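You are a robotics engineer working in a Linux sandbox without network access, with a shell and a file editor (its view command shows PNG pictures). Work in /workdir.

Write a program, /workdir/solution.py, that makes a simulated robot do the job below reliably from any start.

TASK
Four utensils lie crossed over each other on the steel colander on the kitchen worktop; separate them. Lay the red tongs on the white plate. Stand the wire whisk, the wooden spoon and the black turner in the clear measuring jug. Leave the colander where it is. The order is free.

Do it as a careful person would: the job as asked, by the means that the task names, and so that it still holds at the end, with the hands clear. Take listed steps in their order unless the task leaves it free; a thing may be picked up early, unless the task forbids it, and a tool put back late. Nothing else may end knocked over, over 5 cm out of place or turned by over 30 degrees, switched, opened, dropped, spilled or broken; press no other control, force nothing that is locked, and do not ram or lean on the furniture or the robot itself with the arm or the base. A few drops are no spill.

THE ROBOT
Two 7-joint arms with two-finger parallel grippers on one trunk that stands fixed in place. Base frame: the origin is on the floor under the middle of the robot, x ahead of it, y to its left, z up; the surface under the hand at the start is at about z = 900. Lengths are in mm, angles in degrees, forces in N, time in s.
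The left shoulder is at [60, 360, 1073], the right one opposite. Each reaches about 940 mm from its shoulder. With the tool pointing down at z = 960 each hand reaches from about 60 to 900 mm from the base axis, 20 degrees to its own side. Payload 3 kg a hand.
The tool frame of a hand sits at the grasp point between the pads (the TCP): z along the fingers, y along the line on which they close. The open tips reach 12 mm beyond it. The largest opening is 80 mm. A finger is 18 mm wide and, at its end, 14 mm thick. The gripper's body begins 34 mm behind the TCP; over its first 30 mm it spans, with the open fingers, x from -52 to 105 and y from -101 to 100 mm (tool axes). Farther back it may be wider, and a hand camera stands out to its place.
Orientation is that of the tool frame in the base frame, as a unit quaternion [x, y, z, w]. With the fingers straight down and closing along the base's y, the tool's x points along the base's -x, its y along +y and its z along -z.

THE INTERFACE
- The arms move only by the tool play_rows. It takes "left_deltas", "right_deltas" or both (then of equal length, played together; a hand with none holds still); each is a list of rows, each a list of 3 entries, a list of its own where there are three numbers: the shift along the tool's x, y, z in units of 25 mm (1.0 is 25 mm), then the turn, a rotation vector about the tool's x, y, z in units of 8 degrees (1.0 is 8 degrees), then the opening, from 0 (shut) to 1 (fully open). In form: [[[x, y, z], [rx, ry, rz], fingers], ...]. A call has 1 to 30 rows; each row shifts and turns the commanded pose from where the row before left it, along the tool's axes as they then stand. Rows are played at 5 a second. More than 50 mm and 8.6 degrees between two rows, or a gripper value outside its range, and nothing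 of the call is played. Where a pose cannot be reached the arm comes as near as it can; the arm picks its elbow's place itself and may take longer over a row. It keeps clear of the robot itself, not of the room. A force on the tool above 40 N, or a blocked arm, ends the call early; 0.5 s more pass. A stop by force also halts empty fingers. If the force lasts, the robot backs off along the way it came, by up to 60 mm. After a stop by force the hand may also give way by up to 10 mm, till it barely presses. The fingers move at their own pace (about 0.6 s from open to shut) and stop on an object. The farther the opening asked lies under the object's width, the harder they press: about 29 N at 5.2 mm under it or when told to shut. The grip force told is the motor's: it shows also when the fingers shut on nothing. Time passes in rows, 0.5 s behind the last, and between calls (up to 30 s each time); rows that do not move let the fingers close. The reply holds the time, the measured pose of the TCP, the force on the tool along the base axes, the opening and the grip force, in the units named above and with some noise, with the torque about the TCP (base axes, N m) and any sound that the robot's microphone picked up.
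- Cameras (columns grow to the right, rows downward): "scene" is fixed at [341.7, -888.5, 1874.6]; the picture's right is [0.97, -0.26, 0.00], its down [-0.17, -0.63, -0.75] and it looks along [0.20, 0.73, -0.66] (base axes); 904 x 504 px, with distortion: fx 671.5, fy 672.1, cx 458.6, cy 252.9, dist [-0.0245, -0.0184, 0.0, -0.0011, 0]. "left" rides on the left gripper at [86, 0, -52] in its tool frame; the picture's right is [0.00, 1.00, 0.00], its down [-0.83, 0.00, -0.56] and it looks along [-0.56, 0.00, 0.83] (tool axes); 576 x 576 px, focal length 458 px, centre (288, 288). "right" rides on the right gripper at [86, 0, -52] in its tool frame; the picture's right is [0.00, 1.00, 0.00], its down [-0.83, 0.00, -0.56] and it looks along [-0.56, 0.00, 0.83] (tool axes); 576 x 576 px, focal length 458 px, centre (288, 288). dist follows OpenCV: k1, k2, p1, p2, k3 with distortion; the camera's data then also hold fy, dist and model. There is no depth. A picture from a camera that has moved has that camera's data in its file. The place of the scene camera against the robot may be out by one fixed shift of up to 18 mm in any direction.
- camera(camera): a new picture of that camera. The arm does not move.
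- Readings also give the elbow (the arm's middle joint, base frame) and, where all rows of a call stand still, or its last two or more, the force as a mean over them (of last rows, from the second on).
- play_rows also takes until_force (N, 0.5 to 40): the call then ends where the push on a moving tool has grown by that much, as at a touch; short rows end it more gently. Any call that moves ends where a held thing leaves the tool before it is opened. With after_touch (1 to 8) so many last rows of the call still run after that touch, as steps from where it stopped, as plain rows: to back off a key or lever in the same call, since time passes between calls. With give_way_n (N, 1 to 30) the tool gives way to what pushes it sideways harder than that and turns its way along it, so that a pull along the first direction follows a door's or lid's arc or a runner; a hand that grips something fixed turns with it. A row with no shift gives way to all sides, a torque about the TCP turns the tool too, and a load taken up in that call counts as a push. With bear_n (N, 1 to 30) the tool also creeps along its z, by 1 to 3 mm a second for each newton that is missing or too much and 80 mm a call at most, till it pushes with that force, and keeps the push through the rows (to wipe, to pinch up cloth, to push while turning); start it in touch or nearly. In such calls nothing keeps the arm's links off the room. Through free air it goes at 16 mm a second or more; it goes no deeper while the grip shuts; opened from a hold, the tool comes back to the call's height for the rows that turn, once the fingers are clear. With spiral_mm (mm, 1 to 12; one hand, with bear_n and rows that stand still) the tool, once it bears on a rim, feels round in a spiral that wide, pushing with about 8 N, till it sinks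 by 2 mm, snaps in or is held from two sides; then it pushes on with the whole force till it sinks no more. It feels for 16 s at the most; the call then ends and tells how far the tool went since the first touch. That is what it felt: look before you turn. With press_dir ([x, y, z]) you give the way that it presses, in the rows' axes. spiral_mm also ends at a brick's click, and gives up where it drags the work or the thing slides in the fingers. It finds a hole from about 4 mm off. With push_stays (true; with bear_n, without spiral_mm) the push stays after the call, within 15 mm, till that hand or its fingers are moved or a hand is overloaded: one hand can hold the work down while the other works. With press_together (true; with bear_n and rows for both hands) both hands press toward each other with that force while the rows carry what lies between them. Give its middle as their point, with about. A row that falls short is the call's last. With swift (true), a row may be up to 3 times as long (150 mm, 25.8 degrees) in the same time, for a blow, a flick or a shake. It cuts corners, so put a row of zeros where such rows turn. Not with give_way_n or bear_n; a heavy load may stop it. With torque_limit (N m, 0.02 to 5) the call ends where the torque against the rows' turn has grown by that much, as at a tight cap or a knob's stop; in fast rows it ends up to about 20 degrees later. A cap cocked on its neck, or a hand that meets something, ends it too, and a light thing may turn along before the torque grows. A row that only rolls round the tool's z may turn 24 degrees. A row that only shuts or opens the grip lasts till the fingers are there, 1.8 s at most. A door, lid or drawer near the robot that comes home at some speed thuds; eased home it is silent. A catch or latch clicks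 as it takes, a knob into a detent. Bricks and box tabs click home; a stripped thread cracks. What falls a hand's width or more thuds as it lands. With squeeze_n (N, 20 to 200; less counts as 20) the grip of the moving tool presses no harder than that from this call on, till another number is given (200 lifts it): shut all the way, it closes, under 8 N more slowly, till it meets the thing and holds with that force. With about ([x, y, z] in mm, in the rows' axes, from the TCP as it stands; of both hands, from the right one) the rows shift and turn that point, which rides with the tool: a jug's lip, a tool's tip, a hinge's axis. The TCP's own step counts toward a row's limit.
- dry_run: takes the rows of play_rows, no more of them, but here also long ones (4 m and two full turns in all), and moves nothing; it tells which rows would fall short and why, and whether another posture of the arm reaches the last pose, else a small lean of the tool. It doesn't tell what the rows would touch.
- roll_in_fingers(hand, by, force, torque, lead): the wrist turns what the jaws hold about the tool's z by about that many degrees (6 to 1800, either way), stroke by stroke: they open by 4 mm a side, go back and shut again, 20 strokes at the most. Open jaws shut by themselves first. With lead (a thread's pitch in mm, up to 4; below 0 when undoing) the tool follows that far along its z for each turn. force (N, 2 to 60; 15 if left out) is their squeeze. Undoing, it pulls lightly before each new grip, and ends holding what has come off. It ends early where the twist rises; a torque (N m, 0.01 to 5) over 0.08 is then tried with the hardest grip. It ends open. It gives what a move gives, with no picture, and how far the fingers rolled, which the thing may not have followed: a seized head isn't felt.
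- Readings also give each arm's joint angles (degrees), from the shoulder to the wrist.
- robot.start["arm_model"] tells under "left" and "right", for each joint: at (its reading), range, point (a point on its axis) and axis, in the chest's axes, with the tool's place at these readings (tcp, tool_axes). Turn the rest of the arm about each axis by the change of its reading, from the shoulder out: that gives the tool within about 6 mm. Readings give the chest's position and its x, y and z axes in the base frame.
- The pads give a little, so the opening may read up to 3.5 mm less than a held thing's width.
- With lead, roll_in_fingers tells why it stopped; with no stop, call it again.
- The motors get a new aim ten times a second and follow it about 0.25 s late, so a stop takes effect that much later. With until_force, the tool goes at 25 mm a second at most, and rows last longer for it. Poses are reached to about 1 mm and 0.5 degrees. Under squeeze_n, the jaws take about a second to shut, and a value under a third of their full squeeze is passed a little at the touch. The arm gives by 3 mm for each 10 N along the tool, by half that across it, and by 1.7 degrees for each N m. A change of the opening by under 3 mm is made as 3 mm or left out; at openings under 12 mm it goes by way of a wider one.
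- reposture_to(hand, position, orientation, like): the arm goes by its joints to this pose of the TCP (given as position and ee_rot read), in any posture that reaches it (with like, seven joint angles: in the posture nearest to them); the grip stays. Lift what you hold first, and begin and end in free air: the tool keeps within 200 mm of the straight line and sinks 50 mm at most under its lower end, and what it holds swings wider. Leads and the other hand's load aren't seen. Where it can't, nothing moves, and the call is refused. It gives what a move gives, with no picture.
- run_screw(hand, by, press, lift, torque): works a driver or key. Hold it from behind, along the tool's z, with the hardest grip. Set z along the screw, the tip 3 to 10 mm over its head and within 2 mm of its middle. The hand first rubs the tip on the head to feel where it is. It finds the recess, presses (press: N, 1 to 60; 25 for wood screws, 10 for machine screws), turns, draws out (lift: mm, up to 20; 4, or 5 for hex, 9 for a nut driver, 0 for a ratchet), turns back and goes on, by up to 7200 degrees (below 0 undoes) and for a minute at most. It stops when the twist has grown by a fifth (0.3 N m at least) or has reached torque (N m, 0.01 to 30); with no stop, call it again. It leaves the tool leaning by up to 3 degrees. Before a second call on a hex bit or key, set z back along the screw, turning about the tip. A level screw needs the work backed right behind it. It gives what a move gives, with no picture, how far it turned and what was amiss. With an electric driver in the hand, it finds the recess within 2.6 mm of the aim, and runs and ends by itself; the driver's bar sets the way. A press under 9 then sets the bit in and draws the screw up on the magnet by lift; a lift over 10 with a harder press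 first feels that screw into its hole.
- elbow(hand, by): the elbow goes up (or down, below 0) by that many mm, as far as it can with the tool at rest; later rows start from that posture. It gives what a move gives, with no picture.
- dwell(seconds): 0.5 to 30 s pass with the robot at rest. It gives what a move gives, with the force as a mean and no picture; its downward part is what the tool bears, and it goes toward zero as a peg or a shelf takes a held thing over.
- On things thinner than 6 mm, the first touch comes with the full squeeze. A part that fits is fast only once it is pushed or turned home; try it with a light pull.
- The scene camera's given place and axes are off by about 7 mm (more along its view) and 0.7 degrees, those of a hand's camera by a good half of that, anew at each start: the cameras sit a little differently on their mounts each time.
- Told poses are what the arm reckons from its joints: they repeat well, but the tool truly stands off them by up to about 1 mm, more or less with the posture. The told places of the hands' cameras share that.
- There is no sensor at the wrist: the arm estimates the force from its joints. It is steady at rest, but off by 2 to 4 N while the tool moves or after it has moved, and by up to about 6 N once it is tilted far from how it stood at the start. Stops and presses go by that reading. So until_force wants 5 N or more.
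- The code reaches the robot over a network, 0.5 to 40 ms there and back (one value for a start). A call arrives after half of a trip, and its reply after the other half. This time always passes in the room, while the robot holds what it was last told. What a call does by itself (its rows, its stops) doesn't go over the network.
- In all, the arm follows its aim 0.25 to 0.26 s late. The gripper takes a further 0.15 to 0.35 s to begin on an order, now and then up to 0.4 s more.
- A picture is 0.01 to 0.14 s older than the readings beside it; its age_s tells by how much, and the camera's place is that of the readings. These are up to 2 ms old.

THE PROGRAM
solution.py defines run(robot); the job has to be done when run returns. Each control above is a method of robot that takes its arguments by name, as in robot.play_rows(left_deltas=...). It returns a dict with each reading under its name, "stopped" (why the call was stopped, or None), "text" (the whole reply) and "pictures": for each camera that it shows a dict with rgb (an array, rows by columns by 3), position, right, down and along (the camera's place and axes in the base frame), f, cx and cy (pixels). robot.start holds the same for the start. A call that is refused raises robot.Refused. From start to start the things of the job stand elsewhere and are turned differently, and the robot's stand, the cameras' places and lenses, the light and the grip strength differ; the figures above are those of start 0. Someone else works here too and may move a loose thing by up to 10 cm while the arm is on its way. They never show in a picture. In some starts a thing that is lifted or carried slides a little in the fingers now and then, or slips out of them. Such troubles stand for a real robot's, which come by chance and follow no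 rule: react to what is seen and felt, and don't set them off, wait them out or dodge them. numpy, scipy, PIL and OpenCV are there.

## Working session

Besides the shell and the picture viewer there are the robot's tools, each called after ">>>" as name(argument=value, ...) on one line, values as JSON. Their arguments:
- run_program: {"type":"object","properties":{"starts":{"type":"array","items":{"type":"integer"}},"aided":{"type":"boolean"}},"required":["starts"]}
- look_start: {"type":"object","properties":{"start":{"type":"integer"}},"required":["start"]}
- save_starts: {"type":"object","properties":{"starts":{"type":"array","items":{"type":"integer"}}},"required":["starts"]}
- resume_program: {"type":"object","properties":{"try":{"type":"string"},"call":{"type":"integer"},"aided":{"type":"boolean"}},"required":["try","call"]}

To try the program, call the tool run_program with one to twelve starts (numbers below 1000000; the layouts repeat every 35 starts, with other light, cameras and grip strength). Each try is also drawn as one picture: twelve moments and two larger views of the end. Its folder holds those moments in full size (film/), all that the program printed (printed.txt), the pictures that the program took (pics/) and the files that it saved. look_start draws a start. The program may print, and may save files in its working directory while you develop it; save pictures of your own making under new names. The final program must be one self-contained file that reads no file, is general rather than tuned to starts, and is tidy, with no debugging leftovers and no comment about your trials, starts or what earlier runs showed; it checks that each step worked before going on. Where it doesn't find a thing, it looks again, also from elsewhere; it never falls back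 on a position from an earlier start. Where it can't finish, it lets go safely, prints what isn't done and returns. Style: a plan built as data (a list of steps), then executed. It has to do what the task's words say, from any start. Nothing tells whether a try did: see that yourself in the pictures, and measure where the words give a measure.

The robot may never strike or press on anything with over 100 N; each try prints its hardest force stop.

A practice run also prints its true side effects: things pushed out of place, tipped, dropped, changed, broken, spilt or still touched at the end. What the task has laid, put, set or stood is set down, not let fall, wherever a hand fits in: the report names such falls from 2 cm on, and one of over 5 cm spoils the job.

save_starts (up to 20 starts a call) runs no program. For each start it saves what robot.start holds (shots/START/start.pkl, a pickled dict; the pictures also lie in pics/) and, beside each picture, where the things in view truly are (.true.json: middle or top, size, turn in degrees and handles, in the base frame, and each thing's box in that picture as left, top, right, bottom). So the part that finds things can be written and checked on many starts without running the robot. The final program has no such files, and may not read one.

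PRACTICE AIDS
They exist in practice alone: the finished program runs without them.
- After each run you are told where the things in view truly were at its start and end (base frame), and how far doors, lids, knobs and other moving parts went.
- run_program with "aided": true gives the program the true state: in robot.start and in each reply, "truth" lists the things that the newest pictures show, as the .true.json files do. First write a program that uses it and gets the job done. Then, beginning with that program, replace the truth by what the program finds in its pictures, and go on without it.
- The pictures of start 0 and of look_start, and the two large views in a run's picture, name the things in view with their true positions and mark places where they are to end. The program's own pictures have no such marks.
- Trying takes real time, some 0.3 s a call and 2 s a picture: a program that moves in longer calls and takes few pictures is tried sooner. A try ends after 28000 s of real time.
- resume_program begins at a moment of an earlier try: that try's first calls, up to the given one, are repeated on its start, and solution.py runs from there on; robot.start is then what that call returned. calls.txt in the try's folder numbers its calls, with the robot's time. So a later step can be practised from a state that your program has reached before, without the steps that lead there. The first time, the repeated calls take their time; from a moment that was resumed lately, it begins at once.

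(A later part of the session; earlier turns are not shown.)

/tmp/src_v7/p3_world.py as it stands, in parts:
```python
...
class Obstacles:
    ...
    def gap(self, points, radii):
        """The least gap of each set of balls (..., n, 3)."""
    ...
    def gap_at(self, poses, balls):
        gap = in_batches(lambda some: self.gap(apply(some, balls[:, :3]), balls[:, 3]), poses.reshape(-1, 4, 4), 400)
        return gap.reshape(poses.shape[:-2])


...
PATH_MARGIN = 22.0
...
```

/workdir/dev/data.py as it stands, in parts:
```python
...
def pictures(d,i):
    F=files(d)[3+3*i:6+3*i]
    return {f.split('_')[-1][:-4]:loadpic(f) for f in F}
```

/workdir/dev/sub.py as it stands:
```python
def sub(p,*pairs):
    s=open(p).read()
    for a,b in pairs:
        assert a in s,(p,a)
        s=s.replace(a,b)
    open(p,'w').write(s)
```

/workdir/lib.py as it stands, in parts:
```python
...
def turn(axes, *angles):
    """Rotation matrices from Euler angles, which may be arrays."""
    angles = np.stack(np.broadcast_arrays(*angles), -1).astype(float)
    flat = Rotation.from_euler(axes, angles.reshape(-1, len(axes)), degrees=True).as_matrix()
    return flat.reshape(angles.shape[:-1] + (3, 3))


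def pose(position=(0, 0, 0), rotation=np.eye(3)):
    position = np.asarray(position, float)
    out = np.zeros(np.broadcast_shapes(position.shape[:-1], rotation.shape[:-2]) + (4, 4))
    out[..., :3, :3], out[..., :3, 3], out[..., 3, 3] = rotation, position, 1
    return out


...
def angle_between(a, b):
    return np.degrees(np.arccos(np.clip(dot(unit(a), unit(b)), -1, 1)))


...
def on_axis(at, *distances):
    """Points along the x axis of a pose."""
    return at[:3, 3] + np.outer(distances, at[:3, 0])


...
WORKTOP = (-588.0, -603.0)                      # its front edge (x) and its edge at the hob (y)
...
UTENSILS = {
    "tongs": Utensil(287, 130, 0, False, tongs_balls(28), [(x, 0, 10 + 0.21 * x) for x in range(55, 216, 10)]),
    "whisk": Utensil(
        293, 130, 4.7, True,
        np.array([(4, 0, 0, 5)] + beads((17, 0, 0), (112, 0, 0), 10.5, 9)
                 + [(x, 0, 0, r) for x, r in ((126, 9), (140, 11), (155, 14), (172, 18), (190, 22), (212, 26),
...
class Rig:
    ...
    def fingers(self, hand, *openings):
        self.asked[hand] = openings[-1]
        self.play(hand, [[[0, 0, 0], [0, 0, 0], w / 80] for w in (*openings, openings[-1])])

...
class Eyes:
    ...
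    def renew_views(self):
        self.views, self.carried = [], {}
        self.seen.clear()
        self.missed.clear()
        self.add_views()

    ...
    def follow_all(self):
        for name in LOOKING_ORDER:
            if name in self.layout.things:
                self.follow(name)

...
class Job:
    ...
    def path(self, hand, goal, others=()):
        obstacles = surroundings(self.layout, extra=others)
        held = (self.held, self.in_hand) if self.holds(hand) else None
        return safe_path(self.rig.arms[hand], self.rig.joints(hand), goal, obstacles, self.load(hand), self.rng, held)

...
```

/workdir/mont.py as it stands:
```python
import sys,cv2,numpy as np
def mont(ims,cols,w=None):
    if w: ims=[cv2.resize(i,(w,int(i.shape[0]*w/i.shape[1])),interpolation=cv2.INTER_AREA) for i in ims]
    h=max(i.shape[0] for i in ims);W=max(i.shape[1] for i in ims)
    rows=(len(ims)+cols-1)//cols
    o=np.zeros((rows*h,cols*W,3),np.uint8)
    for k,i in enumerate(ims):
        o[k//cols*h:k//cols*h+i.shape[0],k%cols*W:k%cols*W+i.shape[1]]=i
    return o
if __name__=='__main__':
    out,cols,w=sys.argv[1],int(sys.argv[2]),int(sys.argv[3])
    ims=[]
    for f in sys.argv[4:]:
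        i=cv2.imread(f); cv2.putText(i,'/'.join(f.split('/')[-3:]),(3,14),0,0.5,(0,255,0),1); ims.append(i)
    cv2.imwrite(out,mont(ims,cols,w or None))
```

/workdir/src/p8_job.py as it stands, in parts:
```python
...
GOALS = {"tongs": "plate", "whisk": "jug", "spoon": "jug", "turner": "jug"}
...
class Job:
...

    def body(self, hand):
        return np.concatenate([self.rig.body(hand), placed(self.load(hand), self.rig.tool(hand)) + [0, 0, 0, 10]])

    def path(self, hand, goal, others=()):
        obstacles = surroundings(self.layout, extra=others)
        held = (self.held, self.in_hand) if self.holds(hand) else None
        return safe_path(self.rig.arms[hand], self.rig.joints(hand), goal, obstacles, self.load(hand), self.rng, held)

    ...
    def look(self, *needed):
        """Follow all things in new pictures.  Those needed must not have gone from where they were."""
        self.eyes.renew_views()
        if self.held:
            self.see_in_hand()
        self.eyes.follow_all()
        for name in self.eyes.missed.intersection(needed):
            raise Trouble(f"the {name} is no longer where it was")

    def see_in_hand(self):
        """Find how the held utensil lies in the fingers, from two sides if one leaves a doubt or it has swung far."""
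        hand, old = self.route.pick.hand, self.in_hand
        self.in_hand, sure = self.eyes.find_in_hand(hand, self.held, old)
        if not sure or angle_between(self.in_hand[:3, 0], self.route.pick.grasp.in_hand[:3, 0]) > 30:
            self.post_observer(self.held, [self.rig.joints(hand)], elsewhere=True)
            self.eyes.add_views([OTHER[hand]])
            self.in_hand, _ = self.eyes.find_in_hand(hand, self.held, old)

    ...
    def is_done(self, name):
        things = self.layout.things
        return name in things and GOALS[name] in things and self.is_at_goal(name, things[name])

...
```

View /workdir/runs/021_start1003/film.png

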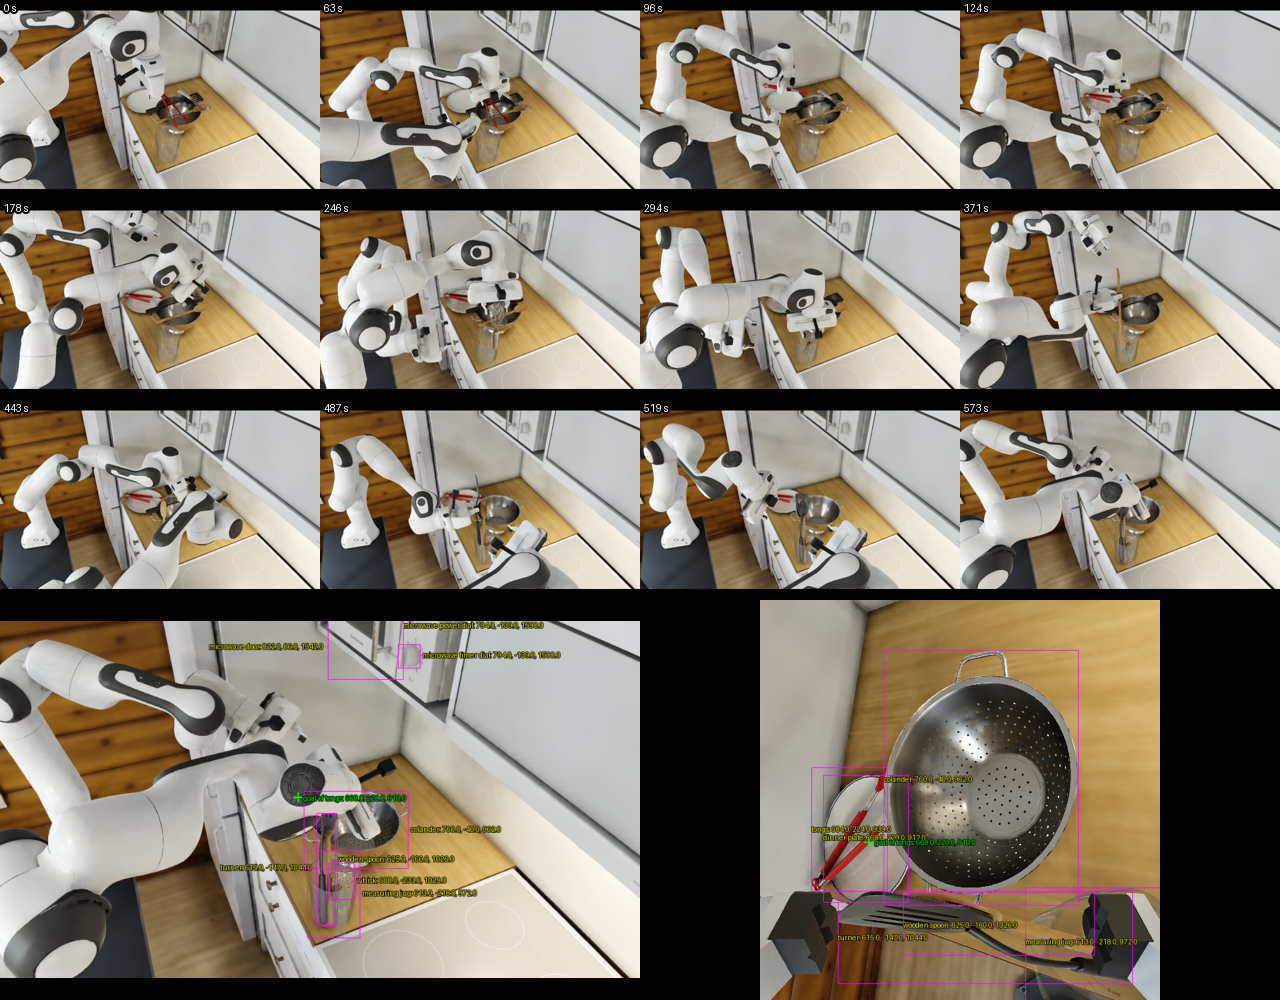

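```bash
cd /workdir && cat > /tmp/crop.py <<'E'
import sys,cv2,glob,numpy as np
sys.path.insert(0,'/workdir')
from mont import mont
fs=sorted(glob.glob('runs/021_start1003/pics/*scene.png'))
ims=[]
for f in fs[8:]:
    i=cv2.imread(f)[270:460,410:550]
    i=cv2.resize(i,None,fx=1.6,fy=1.6,interpolation=cv2.INTER_CUBIC)
    cv2.putText(i,f.split('/')[-1][:3],(3,14),0,0.5,(0,255,0),1); ims.append(i)
cv2.imwrite('v/b.png',mont(ims,7))
E
python3 /tmp/crop.py
```

```text
(no output)
```

View /workdir/v/b.png

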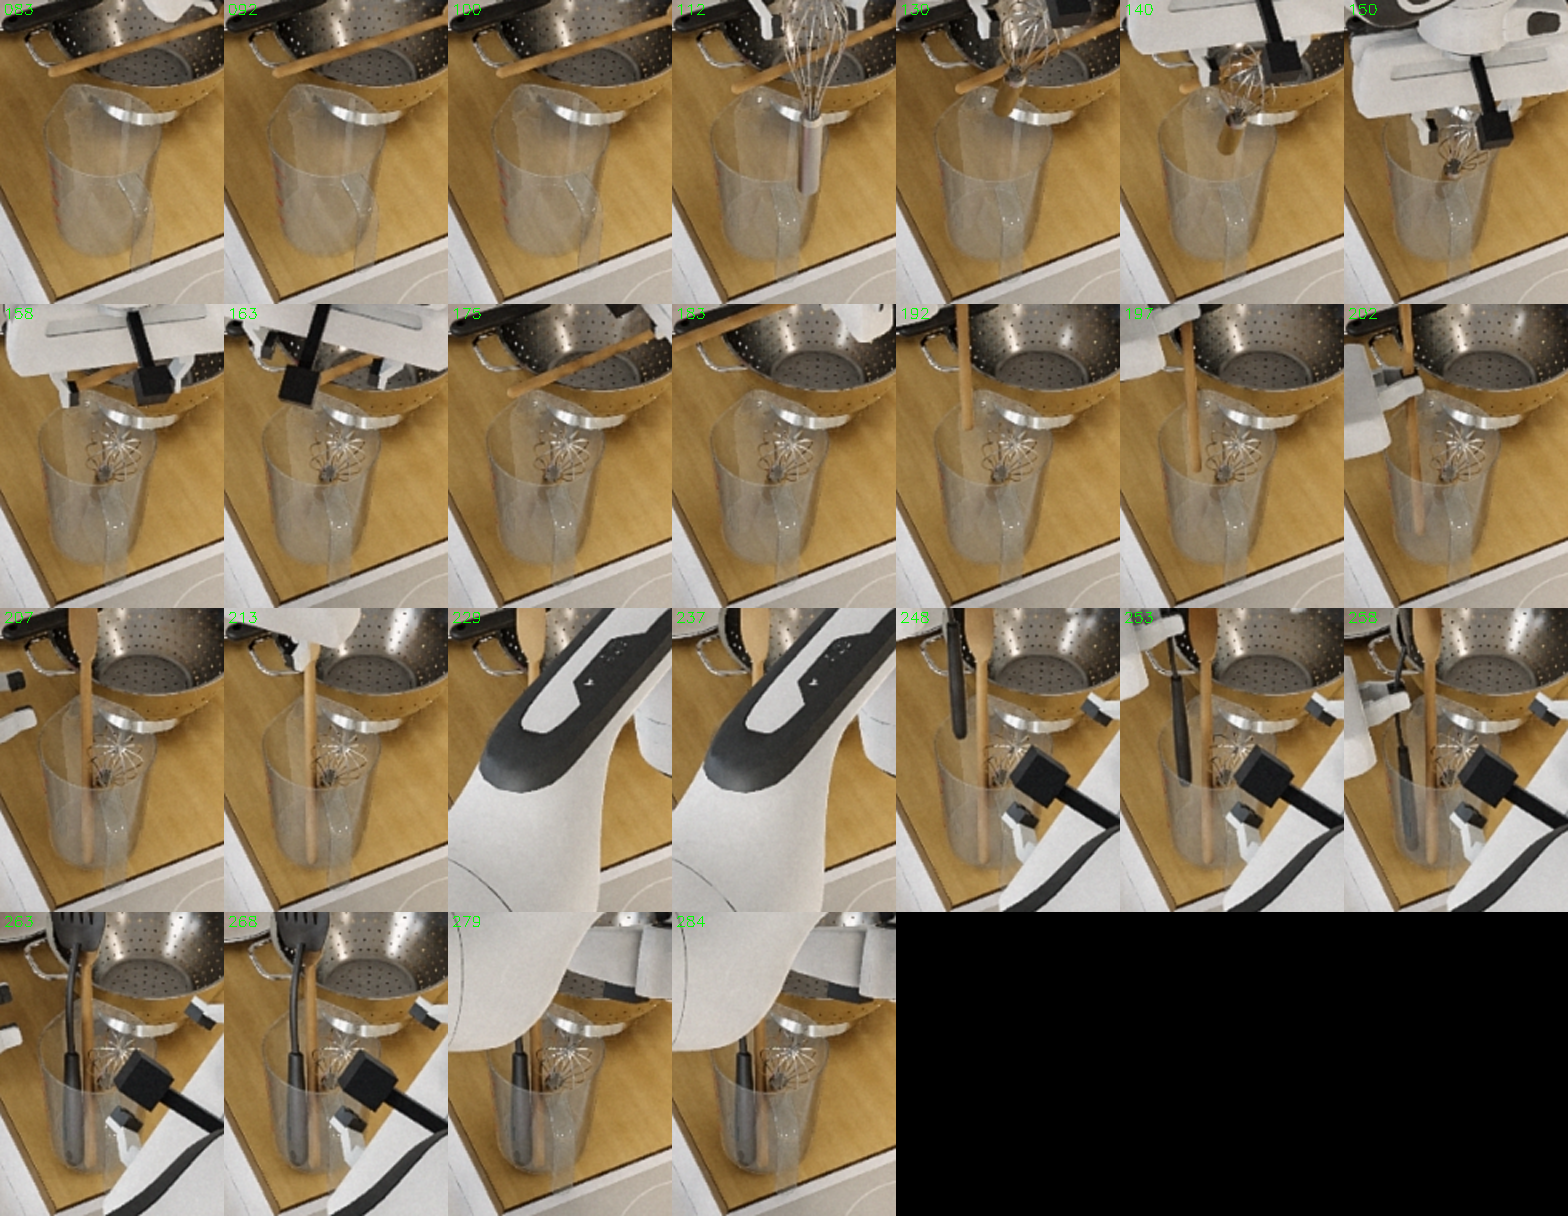

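```bash
cd /workdir && P=runs/021_start1003/pics; python3 mont.py v/a.png 4 400 $P/090_left.png $P/091_right.png $P/092_scene.png $P/095_left.png $P/098_left.png $P/099_right.png $P/100_scene.png  $P/110_left.png $P/111_right.png $P/112_scene.png $P/119_left.png $P/128_left.png; sed -n 78,125p runs/021_start1003/calls.txt | awk '{printf "%s %s %s | ", $1,$2,$4}'
```

```text
78 180.8 reposture_to | 79 182.2 reposture_to | 80 182.2 camera | 81 190.2 play_rows | 82 190.2 camera | 83 190.3 camera | 84 190.4 camera | 85 209.9 reposture_to | 86 211.4 reposture_to | 87 213.0 reposture_to | 88 224.2 reposture_to | 89 225.1 reposture_to | 90 226.6 reposture_to | 91 228.2 reposture_to | 92 228.2 camera | 93 228.3 camera | 94 228.4 camera | 95 231.9 reposture_to | 96 233.6 reposture_to | 97 235.2 reposture_to | 98 236.9 reposture_to | 99 238.6 reposture_to | 100 240.2 reposture_to | 101 240.2 camera | 102 246.0 play_rows | 103 259.8 reposture_to | 104 261.1 reposture_to | 105 261.9 reposture_to | 106 262.7 reposture_to | 107 263.6 reposture_to | 108 263.6 camera | 109 263.7 camera | 110 263.7 camera | 111 266.7 reposture_to | 112 268.1 reposture_to | 113 269.4 reposture_to | 114 269.4 camera | 115 275.2 play_rows | 116 278.3 play_rows | 117 278.3 camera | 118 278.4 camera | 119 278.5 camera | 120 281.3 reposture_to | 121 282.9 reposture_to | 122 284.5 reposture_to | 123 284.6 camera | 124 290.5 play_rows | 125 294.3 play_rows | 
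```

View /workdir/v/a.png

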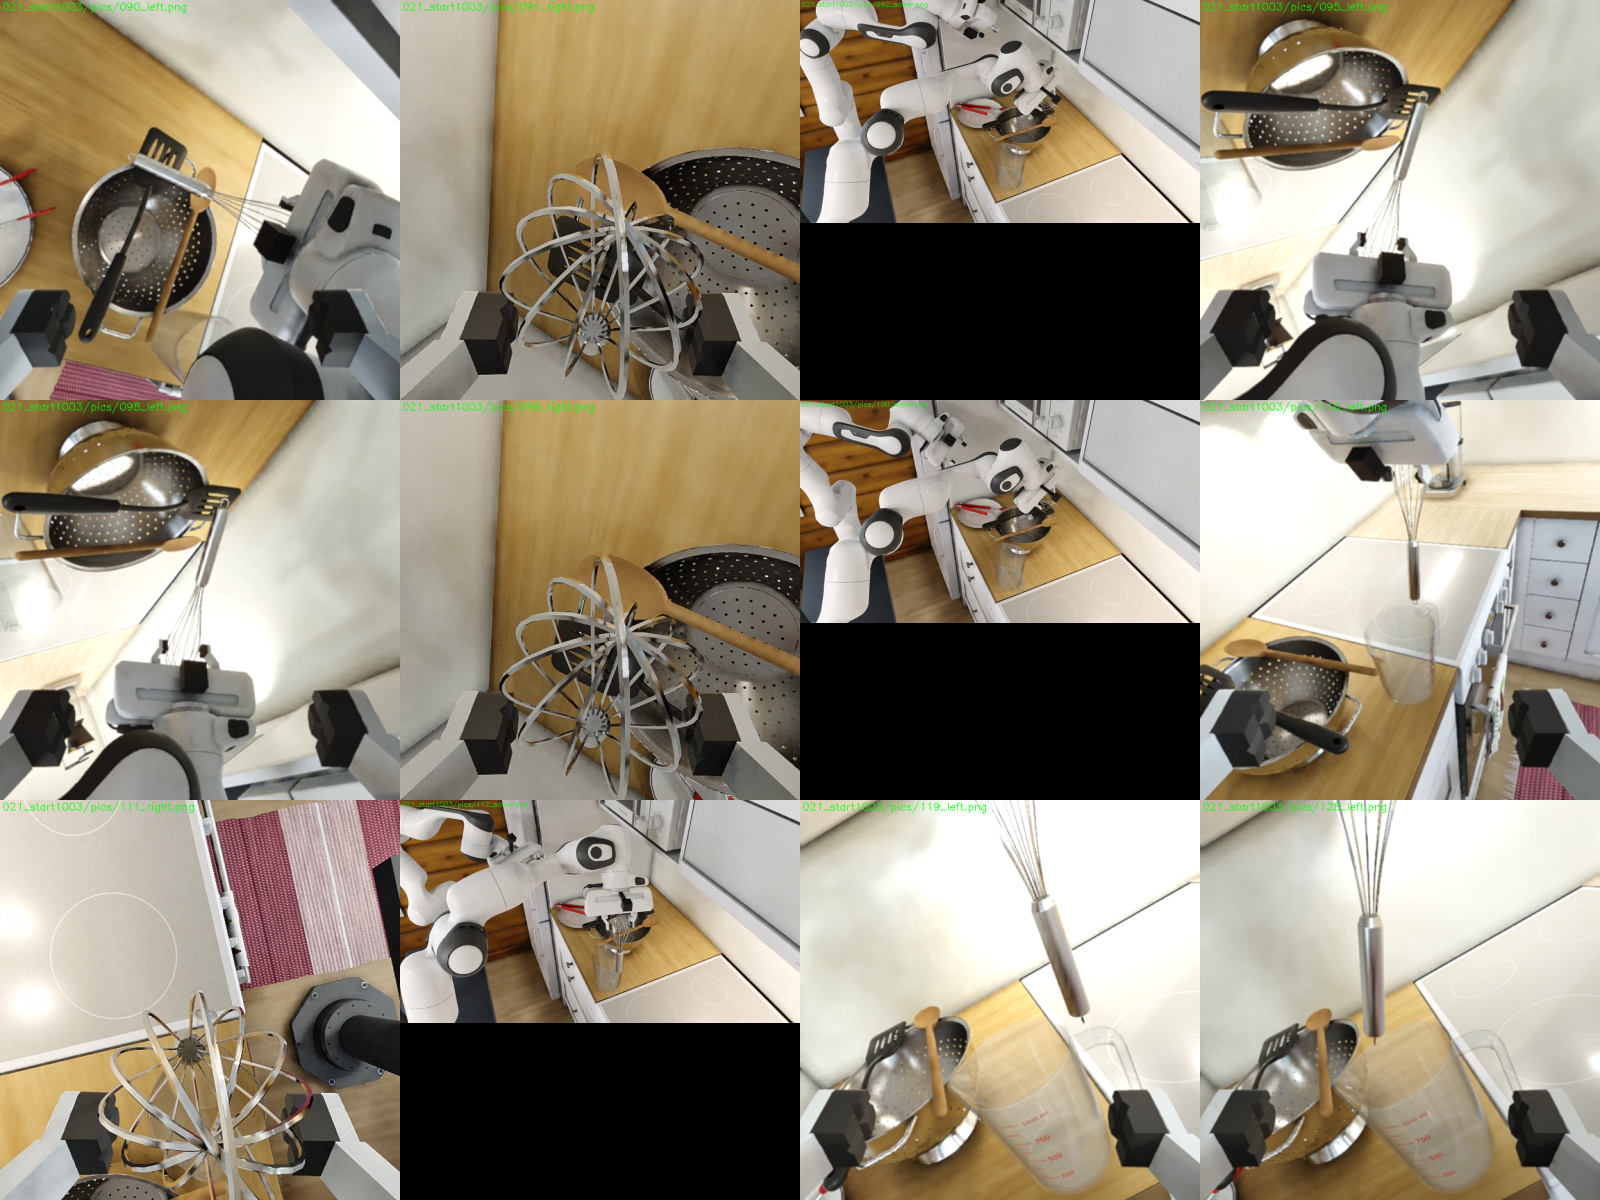

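```bash
cd /workdir && cat src/p3_world.py && cat src/p5_rig.py && cat src/p2_things.py
```

```text
# ---------------------------------------------------------------------------------- clearances

FAR = 60.0                                      # gaps are not measured beyond this
LINK_RADII = np.array([b[3] for link in LINK_BALLS for b in link], float)
LINK_OF_BALL = np.array([i for i, link in enumerate(LINK_BALLS) for _ in link])
LINK_SPARE = 6.0                                # the links keep this much more room than the hand


def ball_gap(points, balls):
    """Distance of points (..., 3) from a set of balls."""
    def exact(some):
        square = dot(some, some)[:, None] - 2 * some @ own.T + dot(own, own)
        return (np.sqrt(np.maximum(square, 0)) - balls[:, 3]).min(1)

    centre = balls[:, :3].mean(0)
    flat, own = points.reshape(-1, 3) - centre, balls[:, :3] - centre
    gap = np.linalg.norm(flat, axis=1) - (np.linalg.norm(own, axis=1) + balls[:, 3]).max()
    near = gap < FAR + 70
    gap[near] = in_batches(exact, flat[near], 1000)
    return gap.reshape(points.shape[:-1])


def vessel_gap(points, centre, wall):
    """Distance of points from a thin round vessel whose wall is given as (radius, height) corners."""
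    r, z = np.hypot(points[..., 0] - centre[0], points[..., 1] - centre[1]), points[..., 2]
    gap = np.maximum(r - wall[:, 0].max(), z - wall[:, 1].max())
    near = gap < FAR + 70
    spot = np.stack([r[near], z[near]], -1)[:, None] - wall[:-1]
    run = np.diff(wall, axis=0)
    share = np.clip(dot(spot, run) / dot(run, run), 0, 1)
    gap[near] = np.linalg.norm(spot - share[..., None] * run, axis=-1).min(1)
    return gap - 2


def free_sight(kitchen, eyes, sights):
    """At what multiple of each sight (..., 3) from its eye the furniture begins."""
    local = inverse(kitchen)
    eyes, sights = eyes @ local[:3, :3].T + local[:3, 3], sights @ local[:3, :3].T + 1e-9
    sides = (FURNITURE + [[15], [-15]] - eyes[..., None, None, :]) / sights[..., None, None, :]
    near, far = sides.min(-2).max(-1), sides.max(-2).min(-1)
    return np.where((near > 0) & (near < far), near, 9999).min(-1)


def placed(balls, at):
    return np.column_stack([apply(at, balls[:, :3]), balls[:, 3]])


@dataclass
class Obstacles:
    """What a moving arm and its load must keep clear of."""
    kitchen: np.ndarray
    vessels: list = field(default_factory=list)      # (centre, wall)
    clusters: list = field(default_factory=list)     # arrays of balls
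    boxes: tuple = tuple(FURNITURE)

    def gap(self, points, radii):
        """The least gap of each set of balls (..., n, 3)."""
        local = ((points - self.kitchen[:3, 3]) @ self.kitchen[:3, :3]).astype(np.float32)
        x, y, z = (np.ascontiguousarray(local[..., i]) for i in range(3))
        gap = np.full(points.shape[:-1], np.inf, np.float32)
        for low, high in np.array(self.boxes, np.float32):
            out = [np.maximum(np.maximum(a - v, v - b), 0) for v, a, b in zip((x, y, z), low, high)]
            np.minimum(gap, out[0] ** 2 + out[1] ** 2 + out[2] ** 2, out=gap)
        gap = np.sqrt(gap)
        for centre, wall in self.vessels:
            gap = np.minimum(gap, vessel_gap(points, centre, wall))
        for balls in self.clusters:
            gap = np.minimum(gap, ball_gap(points, balls))
        return np.minimum((gap - radii).min(-1), FAR)

    def gap_at(self, poses, balls):
        gap = in_batches(lambda some: self.gap(apply(some, balls[:, :3]), balls[:, 3]), poses.reshape(-1, 4, 4), 400)
        return gap.reshape(poses.shape[:-2])


def surroundings(layout, without=(), extra=()):
    """The obstacles of a layout, leaving out the things named."""
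    obstacles = Obstacles(layout.kitchen, [], [TRUNK, *extra])
    for name, (wall, handles) in VESSELS.items():
        at = layout.things.get(name)
        if at is None:
            obstacles.boxes += (UNSEEN_THINGS,)
            continue
        if name not in without:
            obstacles.vessels.append((at[:2, 3], wall))
        if handles is not None:
            obstacles.clusters.append(placed(handles, at))
    if "colander" in layout.things and not without and layout.things.keys().isdisjoint(UTENSILS):
        obstacles.clusters.append(placed(UNSEEN_PILE, layout.things["colander"]))
    obstacles.clusters += [placed(UTENSILS[name].balls, at) for name, at in layout.things.items()
                           if name in UTENSILS and name not in without]
    return obstacles


def hand_balls(opening):
    return np.concatenate([HAND_BALLS, finger_balls(opening)])


def link_gap(arm, joints, obstacles, carried):
    """The least gap of the links from the obstacles and from the carried balls (tool frame)."""
    def least(some):
        links, tools = arm.balls(some)
        moving, far_back = LINK_OF_BALL >= 2, LINK_OF_BALL <= 4
        seen_from_tool = (links[:, far_back] - tools[:, None, :3, 3]) @ tools[:, :3, :3]
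        return np.minimum(obstacles.gap(links[:, moving], LINK_RADII[moving] + LINK_SPARE),
                          (ball_gap(seen_from_tool, carried) - LINK_RADII[far_back]).min(-1))
    return in_batches(least, np.reshape(joints, (-1, 7)), 1000).reshape(np.shape(joints)[:-1])


def full_gap(arm, joints, obstacles, carried):
    return np.minimum(link_gap(arm, joints, obstacles, carried), obstacles.gap_at(arm.tool(joints), carried))


# ---------------------------------------------------------------------------------- paths

JOINT_WEIGHT = np.array([1.0, 1.0, 0.8, 0.8, 0.5, 0.5, 0.35])
PATH_MARGIN = 22.0
SWAY, DROOP = 0.2, 0.25     # by how much a held utensil may swing and sink, for each mm from the fingers


def joint_distance(a, b):
    return np.linalg.norm((a - b) * JOINT_WEIGHT, axis=-1)


def joint_line(a, b):
    return np.linspace(a, b, int(joint_distance(a, b) / 0.7) + 2)


def find_path(arm, start, goal, free, rng, rounds):
    """Corners of a joint path on which free(joints) holds: two trees grown together, then cut short."""
    def reach(a, b):
        line = joint_line(a, b)[1:]
        good = free(line)
        return (b, True) if good.all() else (line[max(good.argmin() - 2, 0)] if good[:3].all() else None, False)

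    def grow(tree, target, longest):
        near = int(joint_distance(np.array([node for node, _ in tree]), target).argmin())
        share = min(1.0, longest / max(joint_distance(tree[near][0], target), 1e-6))
        node, whole = reach(tree[near][0], tree[near][0] + share * (target - tree[near][0]))
        if node is not None:
            tree.append((node, near))
        return node, whole and share == 1

    def branch(tree):
        nodes, i = [], len(tree) - 1
        while i >= 0:
            nodes.append(tree[i][0])
            i = tree[i][1]
        return nodes

    if reach(start, goal)[1]:
        return [start, goal]
    trees = [(start, -1)], [(goal, -1)]
    for k in range(rounds):
        spread = rng.uniform(4, 15 + 50 * k / rounds) / JOINT_WEIGHT
        targets = np.clip(start + rng.random((40, 1)) * (goal - start) + rng.normal(size=(40, 7)) * spread,
                          arm.low + 6, arm.high - 6)
        node, _ = grow(trees[k % 2], targets[free(targets).argmax()], 30)
        if node is not None and grow(trees[1 - k % 2], node, np.inf)[1]:
            break
    else:
        return None
    path = branch(trees[0])[::-1] + branch(trees[1])[1:]
    for _ in range(60):
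        if len(path) < 3:
            break
        i, j = np.sort(rng.choice(len(path) - 1, 2, replace=False))
        a, b = (path[n] + rng.random() * (path[n + 1] - path[n]) for n in (i, j))
        if reach(a, b)[1]:
            path[i + 1:j + 1] = [a, b]
    corners = [path[0]]
    while len(path) > 1:
        path = path[next((j for j in range(len(path) - 1, 1, -1) if reach(path[0], path[j])[1]), 1):]
        corners.append(path[0])
    return corners


def load_room(tools, obstacles, name, in_hand):
    """The gap that a held utensil keeps even if it turns in the fingers, and how well it is over the worktop."""
    balls = placed(UTENSILS[name].balls, in_hand)
    points = apply(tools, balls[:, :3])
    points[..., 2] -= DROOP * np.linalg.norm((points - tools[:, None, :3, 3])[..., :2], axis=-1)
    swayed = balls[:, 3] + SWAY * np.maximum(np.linalg.norm(balls[:, :3], axis=1) - 110, 0)
    weight = apply(inverse(obstacles.kitchen) @ tools, on_axis(in_hand, UTENSILS[name].balance))[:, 0]
    return [obstacles.gap(points, swayed) + PATH_MARGIN / 2, (weight[:, 0] - WORKTOP[0]) / 2]


def safe_path(arm, start, goal, obstacles, carried, rng, held=None):
    """A joint path that keeps clear wherever its ends allow.  held: the name and in-hand pose of a utensil."""
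    def room(joints):
        more = load_room(arm.tool(joints), obstacles, *held) if held else []
        return np.column_stack([full_gap(arm, joints, obstacles, carried), *more])

    ends = np.array([start, goal])
    at_ends = room(ends) - 1.5
    for growth, rounds in (((2, 2, 2), 150), ((2, 0.3, 0.7), 200), ((0.7, 0, 0), 300), ((0, -9, 0), 500)):
        def free(joints):
            wanted = at_ends + joint_distance(joints[:, None], ends)[..., None] * growth[:at_ends.shape[1]]
            return (room(joints) > np.minimum(wanted.min(1), PATH_MARGIN)).all(1)
        path = find_path(arm, start, goal, free, rng, rounds)
        if path:
            return path
    return None

# ---------------------------------------------------------------------------------- driving the robot

class Rig:
    """The robot: its latest readings, and moves that report what went wrong."""

    def __init__(self, robot):
        self.robot, self.now = robot, robot.start
        self.arms = {hand: Arm(hand, robot.start) for hand in HANDS}
        self.asked = {hand: 80.0 for hand in HANDS}         # the opening that each hand is told to keep
        self.mounts = {}                                    # the pose of each camera on what carries it
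        for name in CAMERAS:
            picture = robot.start["pictures"][name]
            axes = np.column_stack([picture["right"], picture["down"], picture["along"]])
            self.mounts[name] = inverse(self.carrier(name)) @ pose(picture["position"], axes)

    def joints(self, hand):
        return np.array(self.now[hand + "_joint angles"], float)

    def tool(self, hand):
        return pose(self.now[hand + "_position"], Rotation.from_quat(self.now[hand + "_ee_rot"]).as_matrix())

    def carrier(self, camera):
        return self.tool(camera) if camera in HANDS else pose()

    def camera(self, name):
        return self.carrier(name) @ self.mounts[name]

    def width(self, hand):
        return self.now[hand + "_grip_width"]

    def body(self, hand, joints=None, opening=80.0, spare=25.0):
        """Balls round a whole arm, with some room to spare."""
        links, tool = self.arms[hand].balls(self.joints(hand) if joints is None else joints)
        balls = np.concatenate([np.column_stack([links, LINK_RADII]), placed(hand_balls(opening), tool)])
        return balls + [0, 0, 0, spare]

    def play(self, hand, rows, **options):
        for first in range(0, len(rows), 30):
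            self.now = self.robot.play_rows(**{hand + "_deltas": rows[first:first + 30]}, **options)
            if self.now["stopped"]:
                break
        return self.now["stopped"]

    def glide(self, hand, target, speed=70.0, **options):
        """Move the tool in a straight line; gives the reason if it was stopped on the way."""
        start = self.tool(hand)
        shift = target[:3, 3] - start[:3, 3]
        twist = Rotation.from_matrix(start[:3, :3].T @ target[:3, :3]).as_rotvec()
        count = int(max(np.linalg.norm(shift) * 5 / speed, np.degrees(np.linalg.norm(twist)) / 5)) + 1
        rows = [[(Rotation.from_rotvec(-twist * i / count).apply(shift @ start[:3, :3]) / count / 25).tolist(),
                 (np.degrees(twist) / count / 8).tolist(), self.asked[hand] / 80] for i in range(count)]
        return self.play(hand, rows, **options)

    def fingers(self, hand, *openings):
        self.asked[hand] = openings[-1]
        self.play(hand, [[[0, 0, 0], [0, 0, 0], w / 80] for w in (*openings, openings[-1])])

    def swing(self, hand, corners, stride):
        """Follow a joint path; gives the reason if it was stopped on the way."""
        for a, b in zip(corners, corners[1:]):
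            for joints in np.linspace(a, b, int(joint_distance(a, b) / stride) + 2)[1:]:
                tool = self.arms[hand].tool(joints)
                self.now = self.robot.reposture_to(
                    hand=hand, position=tool[:3, 3].tolist(), like=joints.tolist(),
                    orientation=Rotation.from_matrix(tool[:3, :3]).as_quat().tolist())
                if self.now["stopped"]:
                    return self.now["stopped"]
        return None

# ---------------------------------------------------------------------------------- the things

TOP = 900.0                                     # height of the worktop
WORKTOP = (-588.0, -603.0)                      # its front edge (x) and its edge at the hob (y)
# Kitchen frame: origin under the corner of the back wall and the side panel, x into the wall, y into the panel.
FURNITURE = np.array([
    [(-610, -3000, 0), (500, 0, TOP)], [(-650, -3000, 0), (500, 0, 885)],         # worktop and hob, knobs below
    [(-4, -3000, 0), (500, 1500, 3000)], [(-3000, -3000, 0), (500, -1500, 3000)],  # walls
    [(-604, -2, 0), (500, 1500, 3000)], [(-658, 18, 0), (500, 1500, 3000)],       # side panel, fridge
    [(-700, 52, 0), (-600, 98, 1300)],                                            # fridge handles
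    [(-334, -3000, 1387), (500, 0, 3000)], [(-380, -3000, 1425), (500, 0, 3000)],  # cupboard and hood, microwave
    [(-450, -3000, 1650), (500, -560, 3000)], [(-3000, -3000, 0), (500, 1500, 760)]], float)
UNSEEN_THINGS = np.array([(-640, -1100, 0), (0, 0, 1100)], float)                 # shunned till they are found
TRUNK = np.array(beads((-20, 0, 1100), (-20, 0, 1600), 110, 6))                   # the robot's own, in the base frame

RIM_RADIUS = 118.0                              # the colander; its ears lie along its own x
COLANDER_WALL = np.array([(0, 922), (48, 922), (82, 946), (103, 980), (111, 1022), (RIM_RADIUS - 2, 1023)], float)
COLANDER_EARS = np.array([b for s in (-1, 1) for b in beads((145 * s, -26, 1021), (145 * s, 26, 1021), 5, 7)
                          + beads((120 * s, -30, 1021), (140 * s, -30, 1021), 5, 3)
                          + beads((120 * s, 30, 1021), (140 * s, 30, 1021), 5, 3)])
COLANDER_BULK = np.array([(*60 * heading(way)[:2], 975, 44) for way in np.arange(0.0, 360, 45)])
UNSEEN_PILE = np.array([(*r * heading(way)[:2], 1050, 45) for r in (50, 115, 180) for way in np.arange(0.0, 360, 20)])
JUG_FOOT, JUG_MOUTH, JUG_FLOOR, JUG_RIM = 49.5, 59.5, 905.0, 1045.0       # its handle lies along its own x
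JUG_WALL = np.array([(0, JUG_FLOOR - 2), (JUG_FOOT - 1, JUG_FLOOR - 2), (JUG_MOUTH - 1, JUG_RIM - 2)])
JUG_HANDLE = np.array(beads((68, 0, 1032), (94, 0, 1028), 11, 3) + beads((96, 0, 1010), (96, 0, 935), 11, 5)
                      + [(-64, 0, 1038, 8)])
PLATE_RADIUS, PLATE_RIM = 115.0, 924.0
PLATE_WALL = np.array([(0, 906), (70, 906), (PLATE_RADIUS - 2, PLATE_RIM - 2)])
VESSELS = {"colander": (COLANDER_WALL, COLANDER_EARS), "jug": (JUG_WALL, JUG_HANDLE), "plate": (PLATE_WALL, None)}


@dataclass
class Utensil:
    """In a utensil's frame x runs from the handle's end to the head, and z is up when it lies flat."""
    length: float
    balance: float          # where its weight acts
    slope: float            # by how much the head stands up on a flat top
    is_round: bool          # whether the fingers may come from any side
    balls: np.ndarray
    grips: list             # places for the fingers: (x, z, width)
    faces: tuple = (0,)     # the turns about x in which it can lie, as far as they differ


def tongs_balls(spread):
    arms = [b for s in (-1, 1) for z in (-5, 5)
            for b in beads((40, 6 * s, z), (226, s * (4 + 0.77 * spread), z), 6, 14)]
    heads = [b for s in (-1, 1) for z in (-7, 7)
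             for b in beads((238, s * (4 + 0.82 * spread), z), (278, s * (4 + spread), z), 8, 4)]
    return np.array([(8, 0, 0, 9), (25, 0, -7, 10), (25, 0, 7, 10)] + arms + heads)


UTENSILS = {
    "tongs": Utensil(287, 130, 0, False, tongs_balls(28), [(x, 0, 10 + 0.21 * x) for x in range(55, 216, 10)]),
    "whisk": Utensil(
        293, 130, 4.7, True,
        np.array([(4, 0, 0, 5)] + beads((17, 0, 0), (112, 0, 0), 10.5, 9)
                 + [(x, 0, 0, r) for x, r in ((126, 9), (140, 11), (155, 14), (172, 18), (190, 22), (212, 26),
                                              (235, 29), (252, 29), (272, 21))]),
        [(x, 0, 20) for x in range(28, 109, 10)]
        + [(x, 0, w) for x, w in ((140, 20), (152, 24), (164, 30), (175, 37), (190, 44), (202, 48), (215, 52),
                                  (230, 56), (240, 58), (250, 58))]),
    "spoon": Utensil(
        299, 165, 0.5, True,
        np.array(beads((6, 0, 0), (214, 0, 0), 6.5, 22)
                 + [(x, y * w, 2, 8) for x, w in ((228, 8), (243, 14), (258, 16), (274, 14), (289, 5))
                    for y in (-1, 0, 1)]),
        [(x, 0, 12) for x in range(21, 205, 10)] + [(258, 1, 48)]),
    "turner": Utensil(
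        327, 150, 1.0, False,
        np.array([b for y in (-4, 4) for b in beads((9, y, 0), (117, y, 2), 7.5, 10)]
                 + beads((128, 0, 4), (190, 0, 6), 5, 8) + beads((199, 0, 5), (226, 0, -2), 5, 4)
                 + [(x, y * w, -5, 6) for x, w in ((238, 20), (252, 32), (270, 32), (288, 32), (305, 32), (321, 30))
                    for y in (-1, -0.5, 0, 0.5, 1)]),
        [(x, 1, 21) for x in range(22, 115, 10)] + [(x, 5, 9.5) for x in range(141, 202, 10)], (0, 180)),
}


@dataclass
class Layout:
    """Where things are known to be."""
    kitchen: np.ndarray = None
    things: dict = field(default_factory=dict)
```

```bash
cd /workdir && cp -r src /tmp/src_v8a && cat src/p0_head.py && cat dev/feas.py && sed -n 1,60p dev/spy.py
```

```text
"""Clear four utensils off a colander: the tongs onto the plate, the others into the measuring jug.

Lengths are in mm and angles in degrees.  Poses are 4 x 4 matrices in the robot's base frame.
"""
from collections import Counter, defaultdict
from dataclasses import dataclass, field, replace
from functools import cache

import cv2
import numpy as np
from scipy.spatial.transform import Rotation

HANDS = ("left", "right")
CAMERAS = (*HANDS, "scene")
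OTHER = {"left": "right", "right": "left"}
UP = np.array([0.0, 0.0, 1.0])


class Trouble(Exception):
    """A step did not work out; the message says why."""


class Change(Trouble):
    """Things are not as the plan took them to be, but they are in sight: a new plan is all that it takes."""


# ---------------------------------------------------------------------------------- geometry

def dot(a, b):
    return np.einsum("...i,...i->...", a, b)


def unit(v):
    return v / np.sqrt(dot(v, v) + 1e-18)[..., None]


def heading(angle):
    a = np.radians(angle)
    return np.stack([np.cos(a), np.sin(a), np.zeros_like(a)], -1)


def turn(axes, *angles):
    """Rotation matrices from Euler angles, which may be arrays."""
    angles = np.stack(np.broadcast_arrays(*angles), -1).astype(float)
    flat = Rotation.from_euler(axes, angles.reshape(-1, len(axes)), degrees=True).as_matrix()
    return flat.reshape(angles.shape[:-1] + (3, 3))


def pose(position=(0, 0, 0), rotation=np.eye(3)):
    position = np.asarray(position, float)
    out = np.zeros(np.broadcast_shapes(position.shape[:-1], rotation.shape[:-2]) + (4, 4))
    out[..., :3, :3], out[..., :3, 3], out[..., 3, 3] = rotation, position, 1
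    return out


def inverse(poses):
    back = np.swapaxes(poses[..., :3, :3], -1, -2)
    return pose(-(back @ poses[..., :3, 3:])[..., 0], back)


def apply(poses, points):
    """Points (n, 3) carried by poses (..., 4, 4): (..., n, 3)."""
    return points @ np.swapaxes(poses[..., :3, :3], -1, -2) + poses[..., None, :3, 3]


def shifted(poses, offset):
    return pose(poses[..., :3, 3] + offset, poses[..., :3, :3])


def angle_between(a, b):
    return np.degrees(np.arccos(np.clip(dot(unit(a), unit(b)), -1, 1)))


def realigned(old, new):
    """The pose old with the origin and the x axis of new, turned no more than that takes."""
    return pose(new[:3, 3], Rotation.align_vectors([new[:3, 0]], [old[:3, 0]])[0].as_matrix() @ old[:3, :3])


def on_axis(at, *distances):
    """Points along the x axis of a pose."""
    return at[:3, 3] + np.outer(distances, at[:3, 0])


def grid(*axes):
    """All combinations of the values along the axes, one flat array for each axis."""
    return [a.ravel() for a in np.meshgrid(*axes, indexing="ij")]


def in_batches(function, rows, size):
    """function(rows), worked out for so many rows at a time to spare memory."""
    return np.concatenate([function(rows[first:first + size]) for first in range(0, max(len(rows), 1), size)])


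def beads(start, end, radius, count):
    """A row of balls (x, y, z, radius)."""
    return [(*p, radius) for p in np.linspace(start, end, count)]

# feas.py starts... : offline routes for whole layouts from the truth
import sys,time;sys.path.insert(0,'/workdir/dev')
from st import *
from truth import things,true_kitchen,fill
def lay(s): return fill(Layout(true_kitchen(s,pose,turn)),things(s),pose,turn)
if __name__=='__main__':
  for s in map(int,sys.argv[1:]):
    L=lay(s);arms={h:Arm(h,shot(s)) for h in HANDS};row=[];t=time.time();left=['tongs','whisk','spoon','turner']
    if len(L.things)<7: print(s,'incomplete',list(L.things));continue
    for n in list(left):
        left.remove(n);R=transfers(arms,n,L,goal_places(n,L,arms,left),True,())
        if not R: row.append(n[:2]+' NONE');del L.things[n];continue
        r=R[0];row.append(f"{n[:2]} {desc(r.pick)}>{r.places.where[:2]}{r.place.cost:.1f}"+(f"/{np.hypot(*r.place.rise[:2]):.0f}" if r.places.where=='jug' else ''))
        if r.places.where=='jug': L.things[n]=settled(n,L.things['jug'],lean_way(L.things['jug'],r.place.at))
        else: del L.things[n]
    print(s,*row,f'{time.time()-t:.0f}s',sep=' | ',flush=True)
import sys, time, pickle, json, copy
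exec(open('/workdir/dev/truth.py').read())
np.set_printoptions(precision=0, suppress=True, linewidth=170)
SHORT = {**NAMES, 'colander': 'colander', 'measuring jug': 'jug', 'dinner plate': 'plate'}
LOG = open('log.txt', 'w')
def log(*a): print(*a, file=LOG, flush=True)
def tl(r):
    t = r.get('truth') or []
    return {x['name']: x for x in (t if isinstance(t, list) else t['things']) if x['name'] in SHORT}
def desc(v):
    g = inverse(v.grasp.in_hand); z = g[:3, 2]
    return f"{v.hand[0]}{g[0,3]:.0f}p{np.degrees(np.arcsin(z[0])):.0f}r{np.degrees(np.arctan2(z[1],-z[2])):.0f}{'s%d' % v.grasp.skew if v.grasp.skew else ''}:{v.cost:.1f}"

class Spy:
    """Wraps the robot: logs calls and what the truth says has moved."""
    def __init__(self, robot):
        self._r, self.start, self.Refused = robot, robot.start, robot.Refused
        self.T, self.shown, self.n, self.job, self.now, self.inhand = tl(robot.start), {}, 0, None, robot.start, None
        self.shown = dict(self.T)
    def __getattr__(self, name):
        def call(**kw):
            self.n += 1
            try: r = getattr(self._r, name)(**kw)
            except self.Refused as e:
                log(f'  #{self.n} REFUSED', e, kw.get('hand'), np.array(kw.get('like', [])), *[np.array(self.now[h + '_joint angles']) for h in HANDS]); raise
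            if 'left_position' in r: self.now = r
            if r.get('stopped'): log(f'  #{self.n} STOPPED', r['stopped'])
            if 'microphone' in r['text'] or 'sound' in r['text']: log(f'  #{self.n} SOUND', [l for l in r['text'].split('\n') if 'sound' in l or 'microphone' in l])
            self.fresh = tl(r); self.T.update(self.fresh)
            held = self.job and self.job.held
            for k, t in self.fresh.items():
                if SHORT[k] == held:
                    h = self.job.route.place.hand
                    tool = pose(self.now[h + '_position'], Rotation.from_quat(self.now[h + '_ee_rot']).as_matrix())
                    p = apply(inverse(tool), np.array([t['handles'][0], t['centre']]))
                    if self.inhand is None or np.abs(p - self.inhand).max() > 3:
                        log(f'  #{self.n} t{self.now["time"]:.0f} inhand {held}', p.ravel(), 'w', self.now[h + '_grip_width']); self.inhand = p
                    self.shown[k] = t
                elif k not in self.shown or np.abs(np.subtract(t['centre'], self.shown[k]['centre'])).max() > 2.5:
                    log(f'  #{self.n} t{self.now["time"]:.0f} {name} moved {SHORT[k]}', self.shown.get(k, {}).get('centre'), '->', t['centre'], 'z', t['foot_top_z'], 'yaw', t['yaw'],
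                        'tcp', *[np.array(self.now[h + '_position']) for h in HANDS]); self.shown[k] = t
            if not held: self.inhand = None
            return r
        return call


MARK = {'whisk': 61, 'spoon': 90, 'turner': 58, 'tongs': 129}
EVENTS, FOUND, NPIC = [], {}, [0]
def shape_name(shape): return next((n for n, s in SHAPES.items() if s is shape), next((n for n, s in HELD_SHAPES.items() if s is shape), 'pads'))
_find, _view, _add = Match.find, View.__init__, Eyes.add_views
def find(self, *a, **k):
    f = _find(self, *a, **k); FOUND.setdefault(shape_name(self.shape), []).append(f); return f
Match.find = find
def add_views(self, cameras=CAMERAS):
    _add(self, cameras)
    for v in self.views[-len(cameras):]: v.index = NPIC[0]; NPIC[0] += 1
Eyes.add_views = add_views
def err(n, at, tr):
    if n in VESSELS:
        dy = (np.degrees(np.arctan2(*(inverse(tr) @ at)[[1, 0], 0])) + 90) % (360 if n == 'jug' else 180) - 90
```

```bash
cd /workdir && cat > /tmp/e.py <<'E'
import sys; sys.path.insert(0,'dev')
from sub import sub
sub('src/p3_world.py',
('''def load_room(tools, obstacles, name, in_hand):
    """The gap that a held utensil keeps even if it turns in the fingers, and how well it is over the worktop."""
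''','''def hanging(tools, name, in_hand):
    """The poses of a held utensil that has swung down between the pads."""
    (x, _, z), (down_x, _, down_z) = on_axis(in_hand, UTENSILS[name].balance)[0], -tools[:, 2, :3].T
    swing = np.degrees(np.arctan2(z * down_x - x * down_z, z * down_z + x * down_x))
    return tools @ pose(rotation=turn("y", swing * np.hypot(down_x, down_z))) @ in_hand


def load_room(tools, obstacles, name, in_hand, is_loose):
    """The gap that a held utensil keeps even if it turns in the fingers, and how well it is over the worktop.

    For one that is loose in them, also the gap that it keeps if it swings right down.
    """
'''),
('''    return [obstacles.gap(points, swayed) + PATH_MARGIN / 2, (weight[:, 0] - WORKTOP[0]) / 2]
''','''    room = [obstacles.gap(points, swayed) + PATH_MARGIN / 2, (weight[:, 0] - WORKTOP[0]) / 2]
    return room + [obstacles.gap_at(hanging(tools, name, in_hand), UTENSILS[name].balls)] if is_loose else room
'''),
('''held: the name and in-hand pose of a utensil."""''','''held: a utensil's name, pose in hand, looseness."""'''),
('''(((2, 2, 2), 150), ((2, 0.3, 0.7), 200), ((0.7, 0, 0), 300), ((0, -9, 0), 500))''',
 '''(((2, 2, 2, 2), 150), ((2, 0.3, 0.7, 1), 200), ((2, 0.3, 0.7, -9), 200),
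                           ((0.7, 0, 0, -9), 300), ((0, -9, 0, -9), 500))'''))
sub('src/p8_job.py',
('''    def body(self, hand):
        return np.concatenate([self.rig.body(hand), placed''','''    def swing(self):
        """How far the held utensil has turned in the fingers."""
        return angle_between(self.in_hand[:3, 0], self.route.pick.grasp.in_hand[:3, 0])

    def body(self, hand):
        return np.concatenate([self.rig.body(hand), placed'''),
('''held = (self.held, self.in_hand) if''','''held = (self.held, self.in_hand, self.swing() > 15) if'''),
('''        if not sure or angle_between(self.in_hand[:3, 0], self.route.pick.grasp.in_hand[:3, 0]) > 30:''','''        if not sure or self.swing() > 30:'''),
('''        """Follow all things in new pictures.  Those needed must not have gone from where they were."""
        self.eyes.renew_views()
''','''        """Follow all things in new pictures.  Those needed must not have gone from where they were."""
        done = [name for name in GOALS if self.is_done(name)]
        self.eyes.renew_views()
'''),
('''        self.eyes.follow_all()
        for name in self.eyes.missed''','''        self.eyes.follow_all()
        self.in_doubt |= not all(map(self.is_done, done))
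        for name in self.eyes.missed'''))
E
python3 /tmp/e.py && python3 build.py && grep -n "safe_path\|load_room" dev/*.py; ls shots | head -50 | tr '\n' ' '
```

```text
0 1 10 11 12 13 14 15 16 17 18 19 2 20 21 22 23 24 25 26 27 28 29 3 30 31 32 33 34 35 36 4 5 6 7 8 9 
```

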